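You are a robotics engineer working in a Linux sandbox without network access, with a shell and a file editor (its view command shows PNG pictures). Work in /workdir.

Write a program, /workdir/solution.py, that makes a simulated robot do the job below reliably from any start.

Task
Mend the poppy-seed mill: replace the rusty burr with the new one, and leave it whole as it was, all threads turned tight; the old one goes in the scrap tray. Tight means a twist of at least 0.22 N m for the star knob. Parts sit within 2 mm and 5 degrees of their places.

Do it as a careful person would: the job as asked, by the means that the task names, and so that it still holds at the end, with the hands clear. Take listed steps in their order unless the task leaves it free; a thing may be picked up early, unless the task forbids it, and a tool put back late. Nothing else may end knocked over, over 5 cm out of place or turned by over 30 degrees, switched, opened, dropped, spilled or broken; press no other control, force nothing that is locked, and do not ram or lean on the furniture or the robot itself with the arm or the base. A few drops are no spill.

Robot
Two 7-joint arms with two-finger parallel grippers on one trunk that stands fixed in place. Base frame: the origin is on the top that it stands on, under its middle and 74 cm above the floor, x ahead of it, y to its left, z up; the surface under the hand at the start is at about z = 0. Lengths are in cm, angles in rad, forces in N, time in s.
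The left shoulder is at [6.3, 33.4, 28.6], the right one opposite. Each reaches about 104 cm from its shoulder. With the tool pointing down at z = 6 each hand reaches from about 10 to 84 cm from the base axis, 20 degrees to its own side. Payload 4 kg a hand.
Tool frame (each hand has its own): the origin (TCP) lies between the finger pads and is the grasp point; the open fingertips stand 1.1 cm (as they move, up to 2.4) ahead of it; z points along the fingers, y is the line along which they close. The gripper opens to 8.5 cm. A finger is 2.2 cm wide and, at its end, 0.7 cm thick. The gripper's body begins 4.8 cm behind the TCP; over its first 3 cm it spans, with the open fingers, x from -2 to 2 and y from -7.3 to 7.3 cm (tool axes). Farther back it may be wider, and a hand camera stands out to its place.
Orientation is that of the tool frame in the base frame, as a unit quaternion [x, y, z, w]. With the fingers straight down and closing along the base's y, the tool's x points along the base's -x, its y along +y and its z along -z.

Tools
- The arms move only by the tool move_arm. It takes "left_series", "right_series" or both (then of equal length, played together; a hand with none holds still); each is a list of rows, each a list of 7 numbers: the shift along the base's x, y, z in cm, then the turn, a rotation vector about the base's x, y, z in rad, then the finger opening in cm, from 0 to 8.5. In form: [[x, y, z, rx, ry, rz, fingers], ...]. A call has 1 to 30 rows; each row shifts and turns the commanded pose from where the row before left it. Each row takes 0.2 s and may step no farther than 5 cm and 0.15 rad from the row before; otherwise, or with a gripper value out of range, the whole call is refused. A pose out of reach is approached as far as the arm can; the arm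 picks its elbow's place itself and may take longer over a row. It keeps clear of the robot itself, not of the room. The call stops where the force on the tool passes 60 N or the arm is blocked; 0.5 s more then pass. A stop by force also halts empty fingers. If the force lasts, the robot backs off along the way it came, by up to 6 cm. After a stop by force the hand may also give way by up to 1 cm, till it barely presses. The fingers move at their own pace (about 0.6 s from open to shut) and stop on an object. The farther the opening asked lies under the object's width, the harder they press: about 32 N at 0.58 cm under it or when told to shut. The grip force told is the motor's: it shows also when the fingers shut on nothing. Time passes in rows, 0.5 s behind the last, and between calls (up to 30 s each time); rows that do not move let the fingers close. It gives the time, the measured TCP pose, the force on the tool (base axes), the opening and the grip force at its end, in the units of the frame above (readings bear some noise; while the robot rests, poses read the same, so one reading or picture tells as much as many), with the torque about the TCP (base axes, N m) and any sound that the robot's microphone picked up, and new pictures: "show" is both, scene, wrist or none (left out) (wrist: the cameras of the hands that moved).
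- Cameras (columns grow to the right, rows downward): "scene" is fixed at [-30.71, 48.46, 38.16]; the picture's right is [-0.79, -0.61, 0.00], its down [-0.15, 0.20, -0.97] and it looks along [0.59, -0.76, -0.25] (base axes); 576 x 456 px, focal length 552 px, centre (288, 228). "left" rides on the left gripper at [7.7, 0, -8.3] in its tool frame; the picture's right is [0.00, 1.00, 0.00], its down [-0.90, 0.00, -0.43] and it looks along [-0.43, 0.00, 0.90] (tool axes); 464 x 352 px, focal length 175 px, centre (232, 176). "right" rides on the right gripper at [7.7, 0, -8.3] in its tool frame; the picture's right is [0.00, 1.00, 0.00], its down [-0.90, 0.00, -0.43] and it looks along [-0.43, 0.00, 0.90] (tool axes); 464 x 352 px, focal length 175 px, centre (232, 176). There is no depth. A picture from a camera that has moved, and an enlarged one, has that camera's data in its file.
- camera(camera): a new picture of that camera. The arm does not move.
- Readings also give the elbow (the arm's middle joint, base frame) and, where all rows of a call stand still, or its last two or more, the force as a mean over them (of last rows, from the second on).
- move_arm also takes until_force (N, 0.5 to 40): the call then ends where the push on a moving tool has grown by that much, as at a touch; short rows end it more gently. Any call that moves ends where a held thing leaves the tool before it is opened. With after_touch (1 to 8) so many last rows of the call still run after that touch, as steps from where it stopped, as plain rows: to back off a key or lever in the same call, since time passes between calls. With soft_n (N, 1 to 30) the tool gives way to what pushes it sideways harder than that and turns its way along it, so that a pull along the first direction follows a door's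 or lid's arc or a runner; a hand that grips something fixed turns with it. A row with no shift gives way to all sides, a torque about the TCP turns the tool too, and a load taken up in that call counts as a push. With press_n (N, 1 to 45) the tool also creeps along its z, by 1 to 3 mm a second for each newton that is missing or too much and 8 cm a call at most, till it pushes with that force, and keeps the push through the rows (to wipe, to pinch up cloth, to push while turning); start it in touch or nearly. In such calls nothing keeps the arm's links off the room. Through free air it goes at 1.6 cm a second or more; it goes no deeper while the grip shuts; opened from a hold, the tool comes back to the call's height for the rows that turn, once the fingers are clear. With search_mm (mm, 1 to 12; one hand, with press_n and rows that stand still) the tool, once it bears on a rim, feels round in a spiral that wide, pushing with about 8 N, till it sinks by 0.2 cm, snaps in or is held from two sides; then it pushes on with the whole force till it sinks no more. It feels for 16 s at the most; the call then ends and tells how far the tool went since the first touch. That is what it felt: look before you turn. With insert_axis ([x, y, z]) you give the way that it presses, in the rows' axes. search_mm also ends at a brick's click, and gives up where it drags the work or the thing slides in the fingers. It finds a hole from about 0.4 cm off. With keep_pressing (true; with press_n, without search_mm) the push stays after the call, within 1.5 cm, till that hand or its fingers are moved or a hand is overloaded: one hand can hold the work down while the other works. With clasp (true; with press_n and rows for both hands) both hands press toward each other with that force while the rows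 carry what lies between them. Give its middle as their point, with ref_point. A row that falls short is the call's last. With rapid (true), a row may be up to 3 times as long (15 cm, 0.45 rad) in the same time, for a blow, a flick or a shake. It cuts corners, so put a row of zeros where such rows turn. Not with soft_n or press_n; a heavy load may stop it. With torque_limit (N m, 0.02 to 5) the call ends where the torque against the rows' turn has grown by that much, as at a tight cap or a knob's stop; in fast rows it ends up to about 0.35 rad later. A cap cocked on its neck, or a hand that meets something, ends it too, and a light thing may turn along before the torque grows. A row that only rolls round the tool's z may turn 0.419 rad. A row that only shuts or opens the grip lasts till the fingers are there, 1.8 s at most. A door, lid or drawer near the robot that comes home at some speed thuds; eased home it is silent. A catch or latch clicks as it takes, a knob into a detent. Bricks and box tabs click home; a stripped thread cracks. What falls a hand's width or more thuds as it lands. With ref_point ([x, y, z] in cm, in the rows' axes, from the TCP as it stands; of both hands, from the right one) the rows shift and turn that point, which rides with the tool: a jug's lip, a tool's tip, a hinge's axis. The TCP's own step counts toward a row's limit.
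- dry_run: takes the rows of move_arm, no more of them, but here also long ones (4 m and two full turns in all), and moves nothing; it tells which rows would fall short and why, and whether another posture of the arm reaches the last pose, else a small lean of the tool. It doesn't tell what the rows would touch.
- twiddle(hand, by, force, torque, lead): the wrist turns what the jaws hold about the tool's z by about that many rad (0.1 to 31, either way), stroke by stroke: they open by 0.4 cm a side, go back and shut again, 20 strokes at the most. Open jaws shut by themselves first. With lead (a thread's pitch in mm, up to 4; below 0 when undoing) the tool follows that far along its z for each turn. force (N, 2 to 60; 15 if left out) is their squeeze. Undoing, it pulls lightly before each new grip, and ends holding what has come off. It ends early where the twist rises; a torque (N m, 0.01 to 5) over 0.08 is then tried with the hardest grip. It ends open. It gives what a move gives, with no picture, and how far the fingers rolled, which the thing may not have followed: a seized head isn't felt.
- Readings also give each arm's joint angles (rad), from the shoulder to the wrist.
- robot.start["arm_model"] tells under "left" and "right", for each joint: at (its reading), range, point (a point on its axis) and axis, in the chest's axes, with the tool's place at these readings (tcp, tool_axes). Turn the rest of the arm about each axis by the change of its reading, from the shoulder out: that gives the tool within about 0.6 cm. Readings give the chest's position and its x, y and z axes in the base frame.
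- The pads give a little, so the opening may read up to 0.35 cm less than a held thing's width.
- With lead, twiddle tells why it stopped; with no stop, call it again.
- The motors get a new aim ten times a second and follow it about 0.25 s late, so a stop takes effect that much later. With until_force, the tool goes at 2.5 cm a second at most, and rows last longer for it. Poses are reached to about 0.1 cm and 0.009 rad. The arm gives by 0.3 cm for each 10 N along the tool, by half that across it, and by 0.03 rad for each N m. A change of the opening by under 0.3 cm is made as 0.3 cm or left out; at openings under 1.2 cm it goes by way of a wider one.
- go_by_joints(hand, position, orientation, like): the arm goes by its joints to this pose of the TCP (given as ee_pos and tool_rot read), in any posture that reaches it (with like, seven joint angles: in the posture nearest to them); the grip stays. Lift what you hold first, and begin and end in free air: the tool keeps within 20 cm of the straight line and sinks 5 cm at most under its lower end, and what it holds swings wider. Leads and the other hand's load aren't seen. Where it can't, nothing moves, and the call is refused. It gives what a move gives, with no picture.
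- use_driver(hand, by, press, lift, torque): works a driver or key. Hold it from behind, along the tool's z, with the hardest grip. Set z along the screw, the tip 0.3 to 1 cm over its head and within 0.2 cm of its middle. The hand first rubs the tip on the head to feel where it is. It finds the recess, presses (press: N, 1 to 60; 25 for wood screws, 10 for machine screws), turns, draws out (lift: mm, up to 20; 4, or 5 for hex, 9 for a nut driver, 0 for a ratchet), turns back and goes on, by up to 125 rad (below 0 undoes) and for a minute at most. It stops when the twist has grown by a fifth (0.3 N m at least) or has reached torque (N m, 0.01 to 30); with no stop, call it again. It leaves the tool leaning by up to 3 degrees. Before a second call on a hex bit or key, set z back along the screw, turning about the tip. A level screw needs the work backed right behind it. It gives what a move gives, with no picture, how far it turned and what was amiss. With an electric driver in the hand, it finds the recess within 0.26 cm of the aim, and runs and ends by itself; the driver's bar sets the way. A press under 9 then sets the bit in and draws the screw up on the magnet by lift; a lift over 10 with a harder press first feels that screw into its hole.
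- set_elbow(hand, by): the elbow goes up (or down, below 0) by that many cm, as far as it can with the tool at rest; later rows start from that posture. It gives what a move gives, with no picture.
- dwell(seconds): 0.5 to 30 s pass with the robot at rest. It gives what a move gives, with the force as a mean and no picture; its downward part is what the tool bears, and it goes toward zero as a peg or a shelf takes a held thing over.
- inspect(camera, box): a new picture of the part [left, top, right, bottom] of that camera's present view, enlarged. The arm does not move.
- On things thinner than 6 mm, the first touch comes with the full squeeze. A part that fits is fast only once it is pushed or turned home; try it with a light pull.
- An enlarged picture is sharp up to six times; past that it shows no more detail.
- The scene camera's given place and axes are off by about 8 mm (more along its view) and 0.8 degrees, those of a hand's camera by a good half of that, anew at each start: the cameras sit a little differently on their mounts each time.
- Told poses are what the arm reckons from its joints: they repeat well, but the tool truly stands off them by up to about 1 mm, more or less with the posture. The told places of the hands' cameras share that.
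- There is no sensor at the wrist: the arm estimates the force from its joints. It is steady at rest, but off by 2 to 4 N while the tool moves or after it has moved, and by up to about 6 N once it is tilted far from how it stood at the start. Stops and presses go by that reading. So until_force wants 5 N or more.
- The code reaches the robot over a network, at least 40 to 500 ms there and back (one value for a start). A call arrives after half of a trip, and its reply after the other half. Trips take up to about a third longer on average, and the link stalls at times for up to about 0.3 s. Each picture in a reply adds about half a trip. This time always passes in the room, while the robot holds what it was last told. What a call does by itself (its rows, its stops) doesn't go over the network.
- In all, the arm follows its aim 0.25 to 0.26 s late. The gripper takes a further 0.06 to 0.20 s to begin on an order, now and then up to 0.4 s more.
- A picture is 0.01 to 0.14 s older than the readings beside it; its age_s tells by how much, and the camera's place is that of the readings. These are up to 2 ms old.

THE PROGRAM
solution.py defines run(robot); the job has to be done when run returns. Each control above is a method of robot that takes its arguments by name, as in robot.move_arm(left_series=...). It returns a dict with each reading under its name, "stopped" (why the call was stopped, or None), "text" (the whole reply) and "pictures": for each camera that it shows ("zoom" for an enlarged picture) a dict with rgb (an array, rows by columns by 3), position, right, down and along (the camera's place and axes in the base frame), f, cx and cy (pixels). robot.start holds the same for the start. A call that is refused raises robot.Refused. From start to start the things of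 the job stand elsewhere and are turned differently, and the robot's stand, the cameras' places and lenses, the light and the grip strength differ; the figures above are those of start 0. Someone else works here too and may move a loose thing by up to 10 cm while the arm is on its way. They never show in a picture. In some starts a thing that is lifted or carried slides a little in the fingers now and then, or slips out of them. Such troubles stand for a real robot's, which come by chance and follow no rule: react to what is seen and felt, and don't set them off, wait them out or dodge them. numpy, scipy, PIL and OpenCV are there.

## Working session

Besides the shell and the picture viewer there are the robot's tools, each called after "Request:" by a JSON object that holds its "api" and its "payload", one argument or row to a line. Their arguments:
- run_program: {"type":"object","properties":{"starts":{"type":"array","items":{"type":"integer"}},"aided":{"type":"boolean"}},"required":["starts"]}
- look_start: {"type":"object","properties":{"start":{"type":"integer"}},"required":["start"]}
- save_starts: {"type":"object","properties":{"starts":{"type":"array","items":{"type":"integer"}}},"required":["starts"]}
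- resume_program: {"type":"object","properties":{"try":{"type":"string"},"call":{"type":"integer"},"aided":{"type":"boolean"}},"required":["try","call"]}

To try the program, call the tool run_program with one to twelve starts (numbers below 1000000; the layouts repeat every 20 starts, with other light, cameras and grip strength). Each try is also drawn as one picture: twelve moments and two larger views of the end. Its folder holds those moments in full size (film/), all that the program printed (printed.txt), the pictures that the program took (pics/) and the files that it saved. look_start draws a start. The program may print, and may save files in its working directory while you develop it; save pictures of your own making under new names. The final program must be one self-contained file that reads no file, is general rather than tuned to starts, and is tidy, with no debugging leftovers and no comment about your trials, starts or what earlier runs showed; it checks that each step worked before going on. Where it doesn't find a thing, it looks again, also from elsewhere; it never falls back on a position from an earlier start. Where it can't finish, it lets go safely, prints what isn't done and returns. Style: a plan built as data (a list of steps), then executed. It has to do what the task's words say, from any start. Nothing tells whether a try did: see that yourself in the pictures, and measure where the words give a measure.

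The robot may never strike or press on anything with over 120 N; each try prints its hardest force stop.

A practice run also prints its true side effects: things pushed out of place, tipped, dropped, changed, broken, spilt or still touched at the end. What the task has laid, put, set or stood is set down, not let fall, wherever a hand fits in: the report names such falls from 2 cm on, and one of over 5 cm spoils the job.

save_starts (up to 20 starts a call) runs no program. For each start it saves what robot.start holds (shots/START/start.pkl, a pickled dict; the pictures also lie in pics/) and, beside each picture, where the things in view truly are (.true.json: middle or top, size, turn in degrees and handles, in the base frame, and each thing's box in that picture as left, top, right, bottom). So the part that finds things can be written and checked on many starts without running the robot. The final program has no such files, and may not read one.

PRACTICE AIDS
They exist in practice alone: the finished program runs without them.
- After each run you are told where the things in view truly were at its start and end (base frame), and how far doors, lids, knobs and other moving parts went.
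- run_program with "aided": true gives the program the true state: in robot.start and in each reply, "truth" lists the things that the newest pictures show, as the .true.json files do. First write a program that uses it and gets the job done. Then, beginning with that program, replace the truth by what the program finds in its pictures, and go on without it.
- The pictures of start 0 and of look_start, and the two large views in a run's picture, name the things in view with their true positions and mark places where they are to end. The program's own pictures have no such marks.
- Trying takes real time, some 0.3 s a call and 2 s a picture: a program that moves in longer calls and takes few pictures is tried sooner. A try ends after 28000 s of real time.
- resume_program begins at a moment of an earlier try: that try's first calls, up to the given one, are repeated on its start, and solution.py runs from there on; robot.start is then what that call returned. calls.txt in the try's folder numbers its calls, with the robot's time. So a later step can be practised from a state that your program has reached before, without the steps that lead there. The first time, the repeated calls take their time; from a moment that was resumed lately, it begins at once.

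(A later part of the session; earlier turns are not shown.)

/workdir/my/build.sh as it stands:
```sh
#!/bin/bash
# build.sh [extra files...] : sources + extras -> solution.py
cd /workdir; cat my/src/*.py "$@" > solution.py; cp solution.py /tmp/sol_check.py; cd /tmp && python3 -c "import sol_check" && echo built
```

```bash
cd /workdir; cat my/src/60_job.py
```

```text
# ---------------------------------------------------------------- taking hold of a part
# A grip is the frame of a part in the tool frame.

LEAN_RANGE = np.radians([-28, 57])  # beyond these the hand's body would meet the table
SPARE_LEANS = {0.0: 1.0, BURR_LEAN: 2.0, -0.45: 2.5}  # for tight places, each with what is against it
HOVER = 7.0                         # how far over the table a part is carried to or from it
OVER_SPINDLE = SPINDLE_TOP + 3.0    # and the height of its underside on the way to or from the spindle


def grip_width(part, frame):
    return (part.waist if frame.tilt < TOPPLED else part.belt)[1]


def grip_poses(part, frame, threaded):
    """The ways to take a part as it lies: poses that give the same grip, and what is against that grip."""
    if frame.tilt < TOPPLED:
        height, width, below = part.waist
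        lowest = frame.outer(height * UP) - UP * (below if threaded else min(below, height - 0.1))
        headings = [[frame.heading], [frame.heading + np.pi]] if part is HOPPER else [HEADINGS]
        leans = {part.lean: 0.0} if threaded else {**SPARE_LEANS, part.lean: 0.0}
        return [(pose_at(lowest, heading, lean, (-1.1 * np.sign(lean), 0, tip_ahead(width))), cost)
                for heading in headings for lean, cost in leans.items()]
    height, width = part.belt
    ahead = np.arctan2(*frame.axes[1::-1, 2]) + (HEADINGS if frame.tilt > np.pi - TOPPLED else np.zeros(1))
    ways = [(ahead, LEAN_RANGE[0], 0.0), (ahead, 0.0, 1.5), (ahead + np.pi, 0.5, 2.0), (ahead + np.pi, 0.0, 4.0)]
    ways += [(ahead + np.pi, LEAN_RANGE[1], 0.5)] * (part is not HOPPER)
    return [(pose_at(frame.outer(height * UP), headings, lean, (0, 0, tip_ahead(width) - 0.6)), cost)
            for headings, lean, cost in ways]


def upright_lean(grip):
    """The lean of the hand at which a part stands upright, or as nearly so as can be."""
    return np.clip(np.arctan2(grip.axes[0, 2], -grip.axes[2, 2]), *LEAN_RANGE)


def resting_poses(part, grip, places, headings):
    """The poses in which a part stands on these places."""
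    lean = upright_lean(grip)
    middle = grip.outer(part.shape.middle * UP)
    depth = ((middle - grip.outer(part.shape.skin)) @ (np.sin(lean), 0, -np.cos(lean))).max()
    return pose_at(places + depth * UP, headings, lean, middle)


# ---------------------------------------------------------------- the job

TIGHT = 0.4  # N m, with a good margin over what is asked
DOWN = [0, 0, -1]
PAST_THE_LOAD = (2, 0, 20)  # a point of the tool frame that the hand's camera sees beside what the hand holds


class Job:
    """The steps of the job. Each looks first where things are, so that it can be begun again after a mishap."""

    ATTEMPTS = 6
    CALIBRATION_LOOKS = ((-2.0, 0.0, 27), (0.0, 0.0, 25), (2.0, 0.0, 27), (0.7, 0.72, 25))  # heading, lean, height

    def __init__(self, robot):
        self.mishaps = (Trouble, robot.Refused)
        self.bench = Bench()
        self.crew = Crew(robot, self.bench)
        self.eyes = {arm: Eye(arm, self.bench) for arm in self.crew.arms}

    @property
    def arm(self):
        return self.crew.arm

    @property
    def eye(self):
        return self.eyes[self.arm]

    def carry_out(self, step):
        """Tries a step till it is done; tells whether it is."""
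        for _ in range(self.ATTEMPTS):
            try:
                step.action(self, *step.things)
                return True
            except self.mishaps as mishap:
                print(f"{step.words}: {mishap}")
                self.free_hand()
        return False

    def free_hand(self):
        """Leaves the hand at work empty and in free air, with what it held set down."""
        load = self.bench.with_riders(self.arm)[1:]
        with suppress(*self.mishaps):
            if self.arm.holds and load and self.bench.knows(MILL) and self.crew.back_out(pace=0.5, until_force=10):
                self.set_down(load[0], self.over_table)
        with suppress(*self.mishaps):
            if self.arm.holds:
                self.crew.free_height = max(self.crew.free_height, self.arm.pose[2])
                self.arm.rise(-self.arm.pose[2], pace=0.4, until_force=6)
        for part in self.bench.with_riders(self.arm)[1:]:
            self.bench.lose(part)
        with suppress(*self.mishaps):
            if self.arm.opening == 0:
                self.arm.set_fingers(min(max(self.arm.width, 4.0) + 1.6, Arm.OPEN))
                self.arm.dwell(2.0)
            self.crew.back_out(pace=1.0)

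    # -- looking

    def look_down_on(self, place):
        self.arm.opening = Arm.OPEN
        poses = [pose_at(place * (1, 1, 0) + height * UP, HEADINGS[::2], 0.35, self.eye.offset.place) for height in (38, 48)]
        stops = self.crew.choose([[self.crew.free_stop(np.concatenate(poses), np.repeat([0, 1.0], len(poses[0])))]])
        self.crew.go(self.arm, stops)

    def look_round(self, thing):
        """Looks from all sides at what stands round a thing."""
        for k in range(3):
            with suppress(NoWay):
                self.look_down_on(self.bench.frame(thing).place + 10 * flat(k * 2 * np.pi / 3))
                self.eye.overview()

    def viewpoints(self, thing):
        """Yields cameras to search with: all that are over the table, then one hand's at place after place."""
        last = self.bench.whereabouts(thing)
        if last is None:
            yield [eye for arm, eye in self.eyes.items() if arm not in self.crew.resting]
        near = [] if last is None else [last.place + 13 * flat(k * 2 * np.pi / 3) * (k > 0) for k in range(4)]
        for place in near + [np.array([x, y, 0]) for y in (0, -22, 22, -44, 44) for x in (18, 42)]:
            with suppress(NoWay):
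                self.look_down_on(place)
                yield [self.eye]

    def locate(self, thing):
        """Searches for a thing whose place isn't known; the longer it takes, the less clear a sighting will do."""
        if self.bench.carrier(thing) is MILL:
            thing = MILL
        if self.bench.knows(thing):
            return
        best = Sighting()
        for looks, eyes in enumerate(self.viewpoints(thing)):
            best = best_of([best, *(eye.scan(thing) for eye in eyes)])
            if best.merit > max(SURE - 0.04 * looks, FAIR):
                self.bench.put(thing, best.frame, best.carrier)
                return
        raise Trouble(f"the {thing.name} can't be found")

    def calibrate(self):
        """Looks at the mill from all sides to learn how the camera of the hand at work sits on its mount."""
        sightings, swing = [], np.linspace(-0.9, 0.9, 7)
        self.arm.opening = Arm.OPEN
        for turn, lean, height in self.CALIBRATION_LOOKS:
            place = self.bench.frame(MILL).place
            headings = np.arctan2(*(place - self.arm.shoulder)[1::-1]) + turn + swing
            with suppress(NoWay):
                self.crew.go(self.arm, [self.crew.free_stop(pose_at(place + height * UP, headings, lean), abs(swing))])
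                self.eye.overview()
                sightings.append(self.eye.see(MILL))
        self.eye.calibrate(sightings)
        self.eye.see(MILL)

    # -- where a part can be brought

    def loaded_stop(self, part, grip, poses, among=(), extra_cost=0.0):
        tips = finger_balls(part.waist[1]) + part.balls(grip)
        return Stop(np.stack(poses, 1), tips, self.bench.posts([part]), self.bench.posts([part, *among]), extra_cost)

    def over_table(self, part, grip):
        spots, costs = self.bench.free_spots(part, self.crew.awkwardness())
        headings = HEADINGS[::2]
        poses = resting_poses(part, grip, np.repeat(spots, len(headings), 0), np.tile(headings, len(spots)))
        return self.loaded_stop(part, grip, [raised(poses, HOVER), poses], extra_cost=np.repeat(costs, len(headings)))

    def over_tray(self, part, grip):
        poses = resting_poses(part, grip, self.bench.frame(TRAY).outer(TRAY_FLOOR * UP), HEADINGS)
        lookouts = pose_at(self.bench.frame(TRAY).place, HEADINGS, upright_lean(grip), PAST_THE_LOAD)
        return self.loaded_stop(part, grip, [lookouts, at_height(poses, lookouts[:, 2]), poses])

    def over_spindle(self, part, grip):
        if abs(upright_lean(grip) - part.lean) > 0.25:
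            raise NoWay(f"the {part.name} can't go on the spindle in this grip")
        headings = self.threading_heading(part, grip, HEADINGS)
        turns = {NEW_BURR: (0, -TOOTH, 1.5 * TOOTH), KNOB: (0, -3.0)}.get(part, (0,))
        poses = [self.spindle_pose(grip, part.seat, headings + turn) for turn in turns]
        return self.loaded_stop(part, grip, [self.spindle_pose(grip, OVER_SPINDLE, headings), *poses],
                                among=self.bench.with_riders(MILL))

    def threading_heading(self, part, grip, near):
        """The hand's heading that has the crank, or a burr's teeth, standing as they stood at first."""
        if not part.keyed:
            return near
        in_hand = tool_frame(np.array([0, 0, 0, 0, upright_lean(grip)])).times(grip).heading
        on_mill = self.bench.frame(MILL).heading + self.bench.first_headings.get(part.seat, 0.0)
        return near + wrap(on_mill - in_hand - near, part.keyed)

    def spindle_pose(self, grip, height, heading):
        return pose_at(self.bench.frame(MILL).outer(height * UP), heading, upright_lean(grip), grip.place)

    # -- handling a part

    def reach_for(self, part, destination=None):
        """Brings open fingers round a part, in a way that lets the hand go on to a destination."""
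        self.locate(MILL)
        self.locate(part)
        stops = self.crew.choose(list(self.plans_for(part, destination)))
        if not self.eye.calibrated:
            self.calibrate()
        self.arm.opening = min(grip_width(part, self.bench.frame(part)) + 2.1, Arm.OPEN)
        self.crew.go(self.arm, stops)
        threaded = self.bench.carrier(part) is MILL
        if threaded:
            self.eye.see(MILL)
        pose = self.aim_at(part, within=2.5)
        if not (self.arm.move_to(at_height(pose, self.arm.pose[2])) and self.arm.move_to(pose, pace=0.5, until_force=12)):
            raise Trouble(f"the fingers meet something on the way down to the {part.name}")
        self.arm.settle_at(pose if threaded else self.aim_at(part, within=0.8))

    def plans_for(self, part, destination):
        frame, threaded = self.bench.frame(part), self.bench.carrier(part) is MILL
        lift = OVER_SPINDLE - frame.place[2] if threaded else HOVER
        work_posts = self.bench.posts(self.bench.with_riders(MILL) if threaded else [part])
        tips = finger_balls(grip_width(part, frame) + 1.5)
        for poses, cost in grip_poses(part, frame, threaded):
            stops = [Stop(np.stack([raised(poses, lift), poses, raised(poses, lift)], 1), tips, self.bench.posts(),
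                          work_posts, cost)]
            with suppress(NoWay):
                yield stops + [destination(part, tool_frame(poses[0]).inverse().times(frame))] if destination else stops

    def aim_at(self, part, within):
        """Looks at a part, and gives the pose for taking it that is most like the hand's present one."""
        self.eye.see(part)
        ways = grip_poses(part, self.bench.frame(part), self.bench.carrier(part) is MILL)
        offsets = np.concatenate([poses for poses, _ in ways]) - self.arm.pose
        offsets[:, 3] = wrap(offsets[:, 3])
        offset = offsets[np.abs(offsets[:, 3:]).sum(1).argmin()]
        if np.hypot(*offset[:2]) > within or np.abs(offset[3:]).sum() > 0.35:
            raise Trouble(f"the {part.name} has moved")
        return self.arm.pose + offset

    def take(self, part, destination):
        self.reach_for(part, destination)
        frame, screwed = self.bench.frame(part), part is KNOB and self.bench.carrier(part) is MILL
        grip = self.arm.tool.inverse().times(frame)
        if screwed:
            self.unscrew()
        else:
            self.arm.set_fingers(0)
        if not self.arm.holds or abs(self.arm.width - grip_width(part, frame)) > 0.6:
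            raise Trouble(f"the fingers didn't shut on the {part.name}")
        self.bench.put(part, self.arm.tool.times(grip), self.arm)
        if not self.crew.back_out(pace=0.5, until_force=15):
            raise Trouble(f"the {part.name} doesn't lift off")

    def unscrew(self):
        effort = dict(force=20)
        for _ in range(8):
            self.arm.twiddle(by=-31, lead=-THREAD_PITCH, **effort)
            if "come off" in (self.arm.stopped or ""):
                return
            if self.arm.stopped:
                effort = dict(force=45, torque=2 * TIGHT)
        raise Trouble("the star knob doesn't come off")

    def bring(self, part, destination, landmark=None):
        """Carries a part to a destination, following the landmark that it depends on if that has moved."""
        for _ in range(3):
            self.crew.go(self.arm, [destination(part, self.bench.own_frame(part))])
            expected = landmark and self.bench.frame(landmark).place
            self.eye.see(part)
            if not landmark or np.hypot(*(self.eye.see(landmark).frame.place - expected)[:2]) < 2.0:
                return
        raise Trouble(f"the {landmark.name} keeps moving")

    def set_down(self, part, destination, landmark=None):
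        self.bring(part, destination, landmark)
        place = self.bench.frame(part).outer(part.shape.middle * UP) if landmark is None else self.bench.frame(landmark).place
        place = np.array([*place[:2], self.bench.floor(place)])
        pose = resting_poses(part, self.bench.own_frame(part), place, self.arm.pose[3])
        self.arm.move_to(at_height(pose, self.arm.pose[2]))
        self.arm.move_to(raised(pose, 1.5), pace=0.5, until_force=8)
        if self.arm.move_to(raised(pose, -0.8), pace=0.15, until_force=6) or self.arm.tool.place[2] > pose[2] + 1.2:
            self.bench.tops[cell_of(place)] = 3
            raise Trouble(f"the {part.name} doesn't touch down where it should")
        self.let_go(part, None)

    def let_go(self, part, carrier):
        """Opens the fingers, draws the hand back and looks how the part has been left."""
        self.bench.put(part, self.bench.frame(part), carrier)
        self.arm.set_fingers(min(self.arm.width + 1.5, Arm.OPEN))
        self.crew.back_out(pace=1.5)
        if carrier:
            self.eye.see(carrier)
        self.eye.see(part)

    # -- putting a part on the spindle

    def underside(self, part):
        return self.bench.frame(part).place[2]

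    def lower(self, part, height, pace, force):
        """Lowers a part's underside to a height; tells whether it got there without a touch."""
        gap = self.underside(part) - height
        return gap < 0.05 or self.arm.rise(-gap, pace=pace, until_force=force)

    def centre_over_spindle(self, part):
        for gap in (1.5, 0.5):
            grip = self.bench.own_frame(part)
            heading = self.threading_heading(part, grip, self.arm.pose[3])
            self.arm.settle_at(self.spindle_pose(grip, SPINDLE_TOP - part.mouth + gap, heading), grip.place)
            if gap > 1:
                self.eye.see(part)

    def slide_on(self, part):
        """Lowers a part down the spindle, feeling round for the way on wherever it catches."""
        for height, pace, force in ((SPINDLE_TOP - part.mouth - 1.2, 0.15, 6), (part.seat + 1.2, 0.4, 10)):
            catches = 0
            while not self.lower(part, height, pace, force):
                if (catches := catches + 1) > 2:
                    raise Trouble(f"the {part.name} sticks on the spindle")
                self.arm.play(np.array([self.arm.pose] * 3), press_n=8, search_mm=3, insert_axis=DOWN)

    def turn(self, part, turns, **options):
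        """Turns a part about its own axis, by one amount after another."""
        grip, (*_, heading, lean) = self.bench.own_frame(part), self.arm.pose
        steps = np.concatenate([np.full(count := 1 + int(abs(turn) / 0.13), turn / count) for turn in turns])
        self.arm.follow(pose_at(self.arm.aim.outer(grip.place), heading + steps.cumsum(), lean, grip.place), **options)

    def bed_down(self, part):
        """Lowers a part till it bears, and rocks it home; gives the height at which its underside is then seen."""
        if self.lower(part, part.seat - 0.8, pace=0.1, force=6):
            raise Trouble(f"nothing bears the {part.name} where it should sit")
        self.turn(part, (0.05, -0.1, 0.05), turn_pace=0.02, press_n=6, insert_axis=DOWN)
        self.eye.see(part)
        return self.underside(part)

    def feel_for_hexagon(self, part):
        """Tries the burr tooth by tooth, and then in between, till it sits lower one way than another."""
        def level_at(teeth):
            self.arm.rise(0.8, pace=0.4)
            self.turn(part, [wrap(first + teeth * TOOTH - self.bench.frame(part).heading)])
            return self.bed_down(part)

        first = self.bench.frame(part).heading
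        levels = {0: self.underside(part)}
        for teeth in (1, -1, -0.5, 0.5, 1.5):
            levels[teeth] = level_at(teeth)
            lowest, seated = min(levels, key=levels.get), max(levels.values()) - 0.2
            if levels[lowest] < seated and (lowest == teeth or level_at(lowest) < seated):
                return
        raise Trouble(f"the {part.name} doesn't drop over the hexagon")

    def start_thread(self, part):
        """Turns the knob on under a light push, and tries with a light pull that it has caught."""
        if self.lower(part, SPINDLE_TOP - 0.8, pace=0.1, force=5):
            raise Trouble(f"the {part.name} misses the spindle")
        for _ in range(3):
            self.turn(part, [-1.0], press_n=6)
        before = self.arm.tool.place[2]
        self.arm.rise(0.5, pace=0.1)
        caught = self.arm.tool.place[2] < before + 0.15
        self.arm.rise(-0.3, pace=0.1)
        if not caught:
            raise Trouble(f"the {part.name} hasn't caught the thread")

    # -- the steps

    def survey(self):
        for arm in sorted(self.crew.arms, key=lambda arm: abs(arm.pose[1])):
            swing = np.linspace(-0.6, 0.6, 5)
            poses = pose_at((24, 21 * arm.side, 38), swing - arm.side * np.pi / 2, 0.26)
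            self.crew.go(arm, [self.crew.free_stop(poses, 2 * abs(swing))])
        for eye in self.eyes.values():
            eye.overview()
        for thing in (MILL, TRAY, NEW_BURR):
            self.locate(thing)
        self.look_down_on(self.bench.frame(MILL).place)
        for thing in (MILL, HOPPER, KNOB):
            self.eye.see(thing)

    def set_aside(self, part):
        self.locate(MILL)
        self.locate(part)
        if not self.bench.stands_free(part):
            self.shift(part)

    def shift(self, part):
        try:
            self.take(part, self.over_table)
        except NoWay:
            self.look_round(part)
            raise
        self.set_down(part, self.over_table)
        if not self.bench.stands_free(part):
            raise Trouble(f"the {part.name} doesn't stand on the table")

    def deliver(self, part, destination):
        """Takes a part for a destination, by way of a handier place if no hand can do both."""
        try:
            self.take(part, destination)
        except NoWay:
            self.shift(part)
            self.take(part, destination)

    def scrap(self, part):
        self.locate(TRAY)
        self.deliver(part, self.over_tray)
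        self.set_down(part, self.over_tray, TRAY)
        if not self.bench.in_tray(part):
            raise Trouble(f"the {part.name} doesn't lie in the tray")

    def put_on(self, part):
        self.set_aside(part)
        self.deliver(part, self.over_spindle)
        self.bring(part, self.over_spindle, MILL)
        self.centre_over_spindle(part)
        if part is KNOB:
            self.start_thread(part)
        else:
            self.slide_on(part)
            self.bed_down(part)
            if part is NEW_BURR:
                self.feel_for_hexagon(part)
            if self.underside(part) > part.seat + 0.3:
                raise Trouble(f"the {part.name} doesn't go down to its seat")
        self.let_go(part, MILL)

    def tighten(self, part):
        self.locate(part)
        if self.bench.carrier(part) is not MILL:
            self.put_on(part)
        self.reach_for(part)
        for _ in range(8):
            self.arm.twiddle(by=31, lead=THREAD_PITCH, force=20, torque=TIGHT)
            if self.arm.stopped:
                break
        verdict = self.arm.stopped or "it keeps turning"
        self.let_go(part, MILL)
        if "torque asked for" not in verdict:
            raise Trouble(verdict)
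        if self.underside(part) > part.seat + 0.3:
            raise Trouble(f"the {part.name} binds before it is down")

    def check_scrap(self, part):
        self.locate(TRAY)
        self.look_down_on(self.bench.frame(TRAY).place)
        self.eye.see(TRAY)
        self.locate(part)
        self.eye.see(part)
        if not self.bench.in_tray(part):
            self.scrap(part)

    def stand_back(self):
        for arm in self.crew.arms:
            self.crew.rest(arm)


@dataclass(frozen=True)
class Step:
    words: str
    action: callable
    things: tuple = ()


PLAN = [
    Step("find the mill, the scrap tray and the new burr", Job.survey),
    Step("unscrew the star knob and set it aside", Job.set_aside, (KNOB,)),
    Step("set the brass collar aside", Job.set_aside, (COLLAR,)),
    Step("set the hopper aside", Job.set_aside, (HOPPER,)),
    Step("lay the rusty burr in the scrap tray", Job.scrap, (OLD_BURR,)),
    Step("seat the new burr", Job.put_on, (NEW_BURR,)),
    Step("put the hopper back", Job.put_on, (HOPPER,)),
    Step("put the brass collar back", Job.put_on, (COLLAR,)),
    Step("start the star knob on its thread", Job.put_on, (KNOB,)),
    Step("turn the star knob tight", Job.tighten, (KNOB,)),
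    Step("check that the rusty burr lies in the tray", Job.check_scrap, (OLD_BURR,)),
    Step("draw the hands clear", Job.stand_back),
]


def run(robot):
    job = Job(robot)
    for number, step in enumerate(PLAN):
        if not job.carry_out(step):
            job.carry_out(PLAN[-1])
            print("Not done: " + "; ".join(undone.words for undone in PLAN[number:-1] or [step]))
            return
    print("The mill is mended.")
```

```bash
cd /workdir; my/build.sh; wc -l solution.py; grep -n "truth\|open(\|pickle" solution.py
```

```text
built
1759 solution.py
```

Request:
{"api": "run_program", "payload": {
  "starts": [600,601,602,603,604,605,606,607,608,609,610,611]
}}

```text
start 600: the program ran to its end; ended at 841 s after 270 calls; force stops 0; side effects: none; picture: runs/021_start600/film.png
truly, at the start (base frame, cm): poppy-seed mill base middle [32.5, -15.8, 8.9], turned -94.0 degrees; new burr middle [17.4, -24.9, 1.4], turned -127.0 degrees; hopper with crank middle [33.9, -18.0, 13.0], turned -59.0 degrees; brass collar middle [32.5, -15.8, 16.4], turned -94.0 degrees; star knob middle [32.5, -15.8, 18.2], turned -94.0 degrees; rusty burr middle [32.5, -15.8, 8.6], turned -94.0 degrees; scrap top [23.7, 5.1, 0.4], turned -65.0 degrees; leaflet middle [58.1, -31.1, 13.3], turned -84.0 degrees
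truly, at the end (base frame, cm): poppy-seed mill base middle [32.5, -15.8, 8.9], turned -94.0 degrees; new burr middle [32.6, -15.8, 8.6], turned -155.0 degrees; hopper with crank middle [33.9, -17.9, 13.0], turned -59.0 degrees; brass collar middle [32.5, -15.7, 16.4], turned -96.0 degrees; star knob middle [32.5, -15.8, 18.2], turned 130.0 degrees; rusty burr middle [23.7, 5.1, 1.8], turned -95.0 degrees; scrap top [23.7, 5.1, 0.4], turned -65.0 degrees; yeast trial stand middle [30.5, 54.0, 4.9], turned -90.0 degrees; red bung middle [30.5, 33.0, 1.3], turned -90.0 degrees; blue bung middle [37.5, 33.0, 1.3], turned -90.0 degrees; yellow bung middle [23.5, 33.0, 1.3], turned -90.0 degrees; leaflet middle [58.1, -31.1, 13.3], turned -84.0 degrees; yellow airlock cap middle [30.5, 26.0, 0.7], turned -90.0 degrees; red airlock cap middle [37.5, 26.0, 0.7], turned -90.0 degrees; blue airlock cap middle [23.5, 26.0, 0.7], turned -90.0 degrees
put the brass collar back: the brass collar doesn't show where it should
The mill is mended.

start 601: the program ran to its end; ended at 837 s after 270 calls; force stops 0; side effects: none; picture: runs/021_start601/film.png
truly, at the start (base frame, cm): poppy-seed mill base middle [27.3, -9.5, 8.9], turned -125.0 degrees; new burr middle [11.3, -15.8, 1.4], turned 104.0 degrees; hopper with crank middle [27.3, -12.1, 13.0], turned -90.0 degrees; brass collar middle [27.3, -9.5, 16.4], turned -125.0 degrees; star knob middle [27.3, -9.5, 18.2], turned -125.0 degrees; rusty burr middle [27.2, -9.5, 8.6], turned -125.0 degrees; scrap top [31.8, 12.4, 0.4], turned -52.0 degrees; leaflet middle [52.7, -38.6, 13.3], turned -84.0 degrees; scrap tray middle [31.8, 12.4, 1.1], turned -52.0 degrees
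truly, at the end (base frame, cm): poppy-seed mill base middle [27.3, -9.5, 8.9], turned -125.0 degrees; new burr middle [27.3, -9.6, 8.6], turned 174.0 degrees; hopper with crank middle [27.3, -12.1, 13.0], turned -90.0 degrees; brass collar middle [27.3, -9.4, 16.4], turned -108.0 degrees; star knob middle [27.3, -9.5, 18.2], turned 160.0 degrees; rusty burr middle [31.8, 12.3, 1.8], turned -121.0 degrees; scrap top [31.8, 12.4, 0.4], turned -52.0 degrees; leaflet middle [52.7, -38.6, 13.3], turned -84.0 degrees; red bung middle [30.5, 38.0, 1.3], turned -90.0 degrees; blue bung middle [37.5, 38.0, 1.3], turned -90.0 degrees; yellow bung middle [23.5, 38.0, 1.3], turned -90.0 degrees; yeast trial stand middle [30.5, 59.0, 4.9], turned -90.0 degrees; blue airlock cap middle [23.5, 31.0, 0.7], turned -90.0 degrees
seat the new burr: the new burr has moved
The mill is mended.

start 602: the program ran to its end; ended at 858 s after 262 calls; force stops 0; side effects: none; picture: runs/021_start602/film.png
truly, at the start (base frame, cm): poppy-seed mill base middle [16.4, -9.9, 8.9], turned -75.0 degrees; new burr middle [36.6, -8.4, 1.4], turned 106.0 degrees; hopper with crank middle [18.4, -11.6, 13.0], turned -40.0 degrees; brass collar middle [16.4, -9.9, 16.4], turned -75.0 degrees; star knob middle [16.4, -9.9, 18.2], turned -75.0 degrees; rusty burr middle [16.4, -9.9, 8.6], turned -75.0 degrees; scrap top [29.6, 14.0, 0.4], turned -115.0 degrees; leaflet middle [55.4, -21.2, 13.3], turned -90.0 degrees; scrap tray middle [29.6, 14.0, 1.1], turned -115.0 degrees
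truly, at the end (base frame, cm): poppy-seed mill base middle [16.4, -9.9, 8.9], turned -75.0 degrees; new burr middle [16.3, -9.9, 8.6], turned 44.0 degrees; hopper with crank middle [18.3, -11.6, 13.0], turned -40.0 degrees; brass collar middle [16.3, -9.9, 16.4], turned -74.0 degrees; star knob middle [16.4, -9.9, 18.2], turned -113.0 degrees; rusty burr middle [29.7, 13.8, 1.8], turned -75.0 degrees; scrap top [29.7, 13.9, 0.4], turned -115.0 degrees
put the hopper back: the hopper has moved
The mill is mended.

start 603: the program ran to its end; ended at 818 s after 254 calls; force stops 0; side effects: none; picture: runs/021_start603/film.png
truly, at the start (base frame, cm): poppy-seed mill base middle [37.0, 3.4, 8.9], turned -77.0 degrees; new burr middle [20.8, -23.8, 1.4], turned -132.0 degrees; hopper with crank middle [38.9, 1.6, 13.0], turned -42.0 degrees; brass collar middle [37.0, 3.4, 16.4], turned -77.0 degrees; star knob middle [37.0, 3.4, 18.2], turned -77.0 degrees; rusty burr middle [37.0, 3.4, 8.6], turned -77.0 degrees; leaflet middle [63.2, -22.3, 13.3], turned -94.0 degrees; red airlock cap middle [37.5, 36.0, 0.7], turned -90.0 degrees; yellow airlock cap middle [30.5, 36.0, 0.7], turned -90.0 degrees; blue bung middle [37.5, 43.0, 1.3], turned -90.0 degrees; blue airlock cap middle [23.5, 36.0, 0.7], turned -90.0 degrees; red bung middle [30.5, 43.0, 1.3], turned -90.0 degrees
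truly, at the end (base frame, cm): poppy-seed mill base middle [37.0, 3.4, 8.9], turned -77.0 degrees; new burr middle [37.0, 3.4, 8.6], turned -138.0 degrees; hopper with crank middle [38.9, 1.7, 13.0], turned -41.0 degrees; brass collar middle [36.9, 3.4, 16.4], turned -18.0 degrees; star knob middle [37.0, 3.4, 18.2], turned -162.0 degrees; rusty burr middle [14.8, 2.2, 1.8], turned -123.0 degrees; scrap top [14.7, 2.2, 0.4], turned -5.0 degrees; red bung middle [30.5, 43.0, 1.3], turned -90.0 degrees; blue bung middle [37.5, 43.0, 1.3], turned -90.0 degrees; yellow bung middle [23.5, 43.0, 1.3], turned -90.0 degrees; yellow airlock cap middle [30.5, 36.0, 0.7], turned -90.0 degrees; red airlock cap middle [37.5, 36.0, 0.7], turned -90.0 degrees; blue airlock cap middle [23.5, 36.0, 0.7], turned -90.0 degrees; yeast trial stand middle [30.5, 64.0, 4.9], turned -90.0 degrees
The mill is mended.

start 604: the program ran to its end; ended at 894 s after 288 calls; force stops 0; side effects: none; picture: runs/021_start604/film.png
truly, at the start (base frame, cm): poppy-seed mill base middle [31.8, -5.7, 8.9], turned -93.0 degrees; new burr middle [28.9, -20.2, 1.4], turned -7.0 degrees; hopper with crank middle [33.2, -7.9, 13.0], turned -58.0 degrees; brass collar middle [31.8, -5.7, 16.4], turned -93.0 degrees; star knob middle [31.8, -5.7, 18.2], turned -93.0 degrees; rusty burr middle [31.8, -5.7, 8.6], turned -93.0 degrees; scrap top [25.8, 13.8, 0.4], turned -71.0 degrees; scrap tray middle [25.8, 13.8, 1.1], turned -71.0 degrees; red airlock cap middle [37.5, 31.0, 0.7], turned -90.0 degrees; yellow airlock cap middle [30.5, 31.0, 0.7], turned -90.0 degrees; blue airlock cap middle [23.5, 31.0, 0.7], turned -90.0 degrees; blue bung middle [37.5, 38.0,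 1.3], turned -90.0 degrees; red bung middle [30.5, 38.0, 1.3], turned -90.0 degrees
truly, at the end (base frame, cm): poppy-seed mill base middle [31.8, -5.7, 8.9], turned -93.0 degrees; new burr middle [31.7, -5.8, 8.6], turned 27.0 degrees; hopper with crank middle [33.1, -7.9, 13.0], turned -58.0 degrees; brass collar middle [31.7, -5.6, 16.4], turned -94.0 degrees; star knob middle [31.8, -5.7, 18.2], turned -127.0 degrees; rusty burr middle [25.9, 13.9, 1.8], turned -91.0 degrees; scrap top [25.8, 13.8, 0.4], turned -71.0 degrees; yellow airlock cap middle [30.5, 31.0, 0.7], turned -90.0 degrees; red airlock cap middle [37.5, 31.0, 0.7], turned -90.0 degrees; blue airlock cap middle [23.5, 31.0, 0.7], turned -90.0 degrees; leaflet middle [60.3, -33.1, 13.3], turned -103.0 degrees
seat the new burr: it slipped out of the fingers
seat the new burr: it slipped out of the fingers
The mill is mended.

start 605: the program ran to its end; ended at 957 s after 288 calls; force stops 0; side effects: none; picture: runs/021_start605/film.png
truly, at the start (base frame, cm): poppy-seed mill base middle [39.0, 9.7, 8.9], turned -113.0 degrees; new burr middle [11.7, 2.9, 1.4], turned -82.0 degrees; hopper with crank middle [39.6, 7.1, 13.0], turned -78.0 degrees; brass collar middle [39.0, 9.7, 16.4], turned -113.0 degrees; star knob middle [39.0, 9.7, 18.2], turned -113.0 degrees; rusty burr middle [39.0, 9.7, 8.6], turned -113.0 degrees; scrap top [19.5, 14.3, 0.4], turned -96.0 degrees; red airlock cap middle [32.5, 36.0, 0.7], turned -90.0 degrees; blue bung middle [32.5, 43.0, 1.3], turned -90.0 degrees; yellow airlock cap middle [25.5, 36.0, 0.7], turned -90.0 degrees; scrap tray middle [19.5, 14.3, 1.1], turned -96.0 degrees; red bung middle [25.5, 43.0, 1.3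], turned -90.0 degrees; blue airlock cap middle [18.5, 36.0, 0.7], turned -90.0 degrees; leaflet middle [53.0, -33.0, 13.3], turned -105.0 degrees; yellow bung middle [18.5, 43.0, 1.3], turned -90.0 degrees
truly, at the end (base frame, cm): poppy-seed mill base middle [39.0, 9.7, 8.9], turned -113.0 degrees; new burr middle [39.0, 9.7, 8.6], turned 128.0 degrees; hopper with crank middle [39.5, 7.2, 13.0], turned -78.0 degrees; brass collar middle [39.0, 9.8, 16.4], turned 167.0 degrees; star knob middle [39.0, 9.7, 18.2], turned 47.0 degrees; rusty burr middle [19.5, 14.2, 1.8], turned -82.0 degrees; scrap top [19.5, 14.3, 0.4], turned -96.0 degrees; blue bung middle [32.5, 43.0, 1.3], turned -90.0 degrees; red bung middle [25.5, 43.0, 1.3], turned -90.0 degrees; leaflet middle [53.0, -33.0, 13.3], turned -105.0 degrees; red airlock cap middle [32.5, 36.0, 0.7], turned -90.0 degrees; yellow airlock cap middle [25.5, 36.0, 0.7], turned -90.0 degrees; yellow bung middle [18.5, 43.0, 1.3], turned -90.0 degrees; blue airlock cap middle [18.5, 36.0, 0.7], turned -90.0 degrees; yeast trial stand middle [25.5, 64.0, 4.9], turned -90.0 degrees
The mill is mended.

start 606: the program ran to its end; ended at 856 s after 280 calls; force stops 0; side effects: none; picture: runs/021_start606/film.png
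truly, at the start (base frame, cm): poppy-seed mill base middle [20.7, -1.2, 8.9], turned -86.0 degrees; new burr middle [29.6, -17.1, 1.4], turned -82.0 degrees; hopper with crank middle [22.3, -3.3, 13.0], turned -51.0 degrees; brass collar middle [20.7, -1.2, 16.4], turned -86.0 degrees; star knob middle [20.7, -1.2, 18.2], turned -86.0 degrees; rusty burr middle [20.7, -1.2, 8.6], turned -86.0 degrees; scrap top [18.5, 22.4, 0.4], turned -101.0 degrees; leaflet middle [52.0, -27.0, 13.3], turned -102.0 degrees
truly, at the end (base frame, cm): poppy-seed mill base middle [20.7, -1.2, 8.9], turned -86.0 degrees; new burr middle [20.7, -1.2, 8.6], turned -147.0 degrees; hopper with crank middle [22.3, -3.2, 13.0], turned -51.0 degrees; brass collar middle [20.6, -1.2, 16.4], turned -110.0 degrees; star knob middle [20.7, -1.2, 18.2], turned -15.0 degrees; rusty burr middle [18.6, 22.4, 1.8], turned -102.0 degrees; scrap top [18.5, 22.4, 0.4], turned -101.0 degrees; blue bung middle [32.5, 48.0, 1.3], turned -90.0 degrees; red bung middle [25.5, 48.0, 1.3], turned -90.0 degrees; red airlock cap middle [32.5, 41.0, 0.7], turned -90.0 degrees; yellow airlock cap middle [25.5, 41.0, 0.7], turned -90.0 degrees; yellow bung middle [18.5, 48.0, 1.3], turned -90.0 degrees; leaflet middle [52.0, -27.0, 13.3], turned -102.0 degrees; blue airlock cap middle [18.5, 41.0, 0.7], turned -90.0 degrees
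put the brass collar back: it slipped out of the fingers
The mill is mended.

start 607: the program ran to its end; ended at 875 s after 252 calls; force stops 0; side effects: none; picture: runs/021_start607/film.png
truly, at the start (base frame, cm): poppy-seed mill base middle [31.7, -2.3, 8.9], turned -77.0 degrees; new burr middle [29.5, -20.5, 1.4], turned 101.0 degrees; hopper with crank middle [33.6, -4.1, 13.0], turned -42.0 degrees; brass collar middle [31.7, -2.3, 16.4], turned -77.0 degrees; star knob middle [31.7, -2.3, 18.2], turned -77.0 degrees; rusty burr middle [31.7, -2.3, 8.6], turned -77.0 degrees; scrap top [18.0, 15.6, 0.4], turned -112.0 degrees; scrap tray middle [18.0, 15.6, 1.1], turned -112.0 degrees; leaflet middle [59.9, -28.0, 13.3], turned -94.0 degrees; red airlock cap middle [37.5, 36.0, 0.7], turned -90.0 degrees; yellow airlock cap middle [30.5, 36.0, 0.7], turned -90.0 degrees
truly, at the end (base frame, cm): poppy-seed mill base middle [31.7, -2.3, 8.9], turned -77.0 degrees; new burr middle [31.7, -2.4, 8.6], turned 102.0 degrees; hopper with crank middle [33.6, -4.0, 13.0], turned -42.0 degrees; brass collar middle [31.6, -2.3, 16.4], turned -79.0 degrees; star knob middle [31.7, -2.3, 18.2], turned -87.0 degrees; rusty burr middle [18.1, 15.5, 1.8], turned -92.0 degrees; scrap top [18.0, 15.6, 0.4], turned -112.0 degrees; red bung middle [30.5, 43.0, 1.3], turned -90.0 degrees; blue bung middle [37.5, 43.0, 1.3], turned -90.0 degrees; yellow bung middle [23.5, 43.0, 1.3], turned -90.0 degrees; yellow airlock cap middle [30.5, 36.0, 0.7], turned -90.0 degrees; red airlock cap middle [37.5, 36.0, 0.7], turned -90.0 degrees; blue airlock cap middle [23.5, 36.0, 0.7], turned -90.0 degrees; yeast trial stand middle [30.5, 64.0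, 4.9], turned -90.0 degrees
The mill is mended.

start 608: the program ran to its end; ended at 945 s after 289 calls; force stops 0; side effects: none; picture: runs/021_start608/film.png
truly, at the start (base frame, cm): poppy-seed mill base middle [32.9, -3.7, 8.9], turned -85.0 degrees; new burr middle [17.5, -10.8, 1.4], turned -84.0 degrees; hopper with crank middle [34.6, -5.7, 13.0], turned -50.0 degrees; brass collar middle [32.9, -3.7, 16.4], turned -85.0 degrees; star knob middle [32.9, -3.7, 18.2], turned -85.0 degrees; rusty burr middle [32.9, -3.7, 8.6], turned -85.0 degrees; scrap top [11.3, 11.3, 0.4], turned -96.0 degrees; leaflet middle [55.7, -10.7, 13.3], turned -93.0 degrees
truly, at the end (base frame, cm): poppy-seed mill base middle [32.9, -3.7, 8.9], turned -85.0 degrees; new burr middle [32.9, -3.7, 8.6], turned -86.0 degrees; hopper with crank middle [34.5, -5.7, 13.0], turned -50.0 degrees; brass collar middle [32.8, -3.7, 16.4], turned -85.0 degrees; star knob middle [32.9, -3.7, 18.2], turned -36.0 degrees; rusty burr middle [11.3, 11.2, 1.8], turned -128.0 degrees; scrap top [11.3, 11.3, 0.4], turned -96.0 degrees
put the hopper back: it slipped out of the fingers
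put the hopper back: the hopper has moved
put the hopper back: it slipped out of the fingers
The mill is mended.

start 609: the program ran to its end; ended at 820 s after 259 calls; force stops 0; side effects: none; picture: runs/021_start609/film.png
truly, at the start (base frame, cm): poppy-seed mill base middle [20.2, -9.3, 8.9], turned -72.0 degrees; new burr middle [36.0, -22.6, 1.4], turned -21.0 degrees; hopper with crank middle [22.3, -10.9, 13.0], turned -37.0 degrees; brass collar middle [20.2, -9.3, 16.4], turned -72.0 degrees; star knob middle [20.2, -9.3, 18.2], turned -72.0 degrees; rusty burr middle [20.2, -9.3, 8.6], turned -72.0 degrees; scrap top [21.8, 12.1, 0.4], turned -69.0 degrees
truly, at the end (base frame, cm): poppy-seed mill base middle [20.2, -9.3, 8.9], turned -72.0 degrees; new burr middle [20.2, -9.3, 8.6], turned -134.0 degrees; hopper with crank middle [22.3, -10.9, 13.0], turned -38.0 degrees; brass collar middle [20.2, -9.3, 16.4], turned -73.0 degrees; star knob middle [20.2, -9.3, 18.2], turned -30.0 degrees; rusty burr middle [21.8, 12.3, 1.8], turned -72.0 degrees; scrap top [21.8, 12.1, 0.4], turned -69.0 degrees; red bung middle [30.5, 38.0, 1.3], turned -90.0 degrees; blue bung middle [37.5, 38.0, 1.3], turned -90.0 degrees; yellow bung middle [23.5, 38.0, 1.3], turned -90.0 degrees; yeast trial stand middle [30.5, 59.0, 4.9], turned -90.0 degrees; yellow airlock cap middle [30.5, 31.0, 0.7], turned -90.0 degrees; red airlock cap middle [37.5, 31.0, 0.7], turned -90.0 degrees; blue airlock cap middle [23.5, 31.0, 0.7], turned -90.0 degrees
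The mill is mended.

start 610: the program ran to its end; ended at 830 s after 255 calls; force stops 0; side effects: none; picture: runs/021_start610/film.png
truly, at the start (base frame, cm): poppy-seed mill base middle [20.9, -5.5, 8.9], turned -57.0 degrees; new burr middle [29.2, -28.3, 1.4], turned -173.0 degrees; hopper with crank middle [23.3, -6.5, 13.0], turned -22.0 degrees; brass collar middle [20.9, -5.5, 16.4], turned -57.0 degrees; star knob middle [20.9, -5.5, 18.2], turned -57.0 degrees; rusty burr middle [20.9, -5.5, 8.6], turned -57.0 degrees; scrap top [23.9, 13.4, 0.4], turned -90.0 degrees; leaflet middle [46.7, -16.4, 13.3], turned -90.0 degrees
truly, at the end (base frame, cm): poppy-seed mill base middle [20.9, -5.5, 8.9], turned -57.0 degrees; new burr middle [20.9, -5.6, 8.6], turned -57.0 degrees; hopper with crank middle [23.2, -6.5, 13.0], turned -23.0 degrees; brass collar middle [20.8, -5.5, 16.4], turned -50.0 degrees; star knob middle [20.9, -5.5, 18.2], turned 19.0 degrees; rusty burr middle [23.9, 13.4, 1.8], turned -67.0 degrees; scrap top [23.9, 13.4, 0.4], turned -90.0 degrees; red bung middle [30.5, 43.0, 1.3], turned -90.0 degrees; blue bung middle [37.5, 43.0, 1.3], turned -90.0 degrees; yellow bung middle [23.5, 43.0, 1.3], turned -90.0 degrees; yellow airlock cap middle [30.5, 36.0, 0.7], turned -90.0 degrees; red airlock cap middle [37.5, 36.0, 0.7], turned -90.0 degrees; blue airlock cap middle [23.5, 36.0, 0.7], turned -90.0 degrees; yeast trial stand middle [30.5, 64.0, 4.9], turned -90.0 degrees
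The mill is mended.

start 611: the program ran to its end; ended at 834 s after 254 calls; force stops 0; side effects: none; picture: runs/021_start611/film.png
truly, at the start (base frame, cm): poppy-seed mill base middle [17.0, 5.6, 8.9], turned -107.0 degrees; new burr middle [34.1, 9.9, 1.4], turned 158.0 degrees; hopper with crank middle [17.8, 3.2, 13.0], turned -72.0 degrees; brass collar middle [17.0, 5.6, 16.4], turned -107.0 degrees; star knob middle [17.0, 5.6, 18.2], turned -107.0 degrees; rusty burr middle [17.0, 5.6, 8.6], turned -107.0 degrees; scrap top [27.3, 28.3, 0.4], turned -90.0 degrees; blue bung middle [37.5, 53.0, 1.3], turned -90.0 degrees; red airlock cap middle [37.5, 46.0, 0.7], turned -90.0 degrees; red bung middle [30.5, 53.0, 1.3], turned -90.0 degrees; yellow airlock cap middle [30.5, 46.0, 0.7], turned -90.0 degrees; leaflet middle [56.6, -20.3, 13.3], turned -101.0 degrees; yellow bung middle [23.5, 53.0, 1.3], turned -90.0 degrees; blue airlock cap middle [23.5, 46.0, 0.7], turned -90.0 degrees; scrap tray middle [27.3, 28.3, 1.1], turned -90.0 degrees
truly, at the end (base frame, cm): poppy-seed mill base middle [17.0, 5.6, 8.9], turned -107.0 degrees; new burr middle [17.0, 5.7, 8.6], turned 71.0 degrees; hopper with crank middle [17.7, 3.2, 13.0], turned -74.0 degrees; brass collar middle [17.0, 5.7, 16.4], turned -121.0 degrees; star knob middle [17.0, 5.6, 18.2], turned 100.0 degrees; rusty burr middle [27.4, 28.3, 1.8], turned -108.0 degrees; scrap top [27.3, 28.3, 0.4], turned -90.0 degrees; yellow airlock cap middle [30.5, 46.0, 0.7], turned -90.0 degrees; red bung middle [30.5, 53.0, 1.3], turned -90.0 degrees; red airlock cap middle [37.5, 46.0, 0.7], turned -90.0 degrees; blue bung middle [37.5, 53.0, 1.3], turned -90.0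 degrees; blue airlock cap middle [23.5, 46.0, 0.7], turned -90.0 degrees; yellow bung middle [23.5, 53.0, 1.3], turned -90.0 degrees; scrap tray middle [27.3, 28.3, 1.1], turned -90.0 degrees
The mill is mended.
```

```bash
cd /workdir; cp -r my/src my/old/src_021; cp solution.py my/old/solution_021.py; ls runs/021_start608 runs/021_start608/film | head -40; tail -5 runs/021_start608/calls.txt; grep -c . runs/021_start608/calls.txt; grep -h twiddle runs/021_start6*/calls.txt | cut -c1-220 | head -40
```

```text
runs/021_start608:
calls.txt
film
film.png
pics
printed.txt
solution.py

runs/021_start608/film:
00_0s.png
01_19s.png
02_40s.png
03_67s.png
04_162s.png
05_321s.png
06_380s.png
07_452s.png
08_531s.png
09_655s.png
10_816s.png
11_945s.png
285 933.4 s inspect
286 937.7 s move_arm
287 938.0 s inspect
288 938.8 s inspect
289 944.8 s move_arm
289
56 166.4 s twiddle
57 236.3 s twiddle
58 304.9 s twiddle
260 713.9 s twiddle
261 773.4 s twiddle
262 827.9 s twiddle
52 156.3 s twiddle
53 226.8 s twiddle
54 294.4 s twiddle
260 709.6 s twiddle
261 769.1 s twiddle
262 823.2 s twiddle
55 162.3 s twiddle
56 232.5 s twiddle
57 300.8 s twiddle
252 730.1 s twiddle
253 789.9 s twiddle
254 842.4 s twiddle
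54 138.6 s twiddle
55 211.3 s twiddle
56 282.8 s twiddle
57 302.6 s twiddle
244 688.8 s twiddle
245 749.2 s twiddle
246 803.8 s twiddle
51 136.9 s twiddle
52 209.2 s twiddle
53 281.3 s twiddle
54 301.1 s twiddle
278 766.0 s twiddle
279 825.7 s twiddle
280 880.0 s twiddle
50 162.6 s twiddle
51 234.1 s twiddle
52 302.5 s twiddle
278 826.6 s twiddle
279 886.1 s twiddle
280 940.0 s twiddle
48 145.5 s twiddle
49 215.7 s twiddle
```

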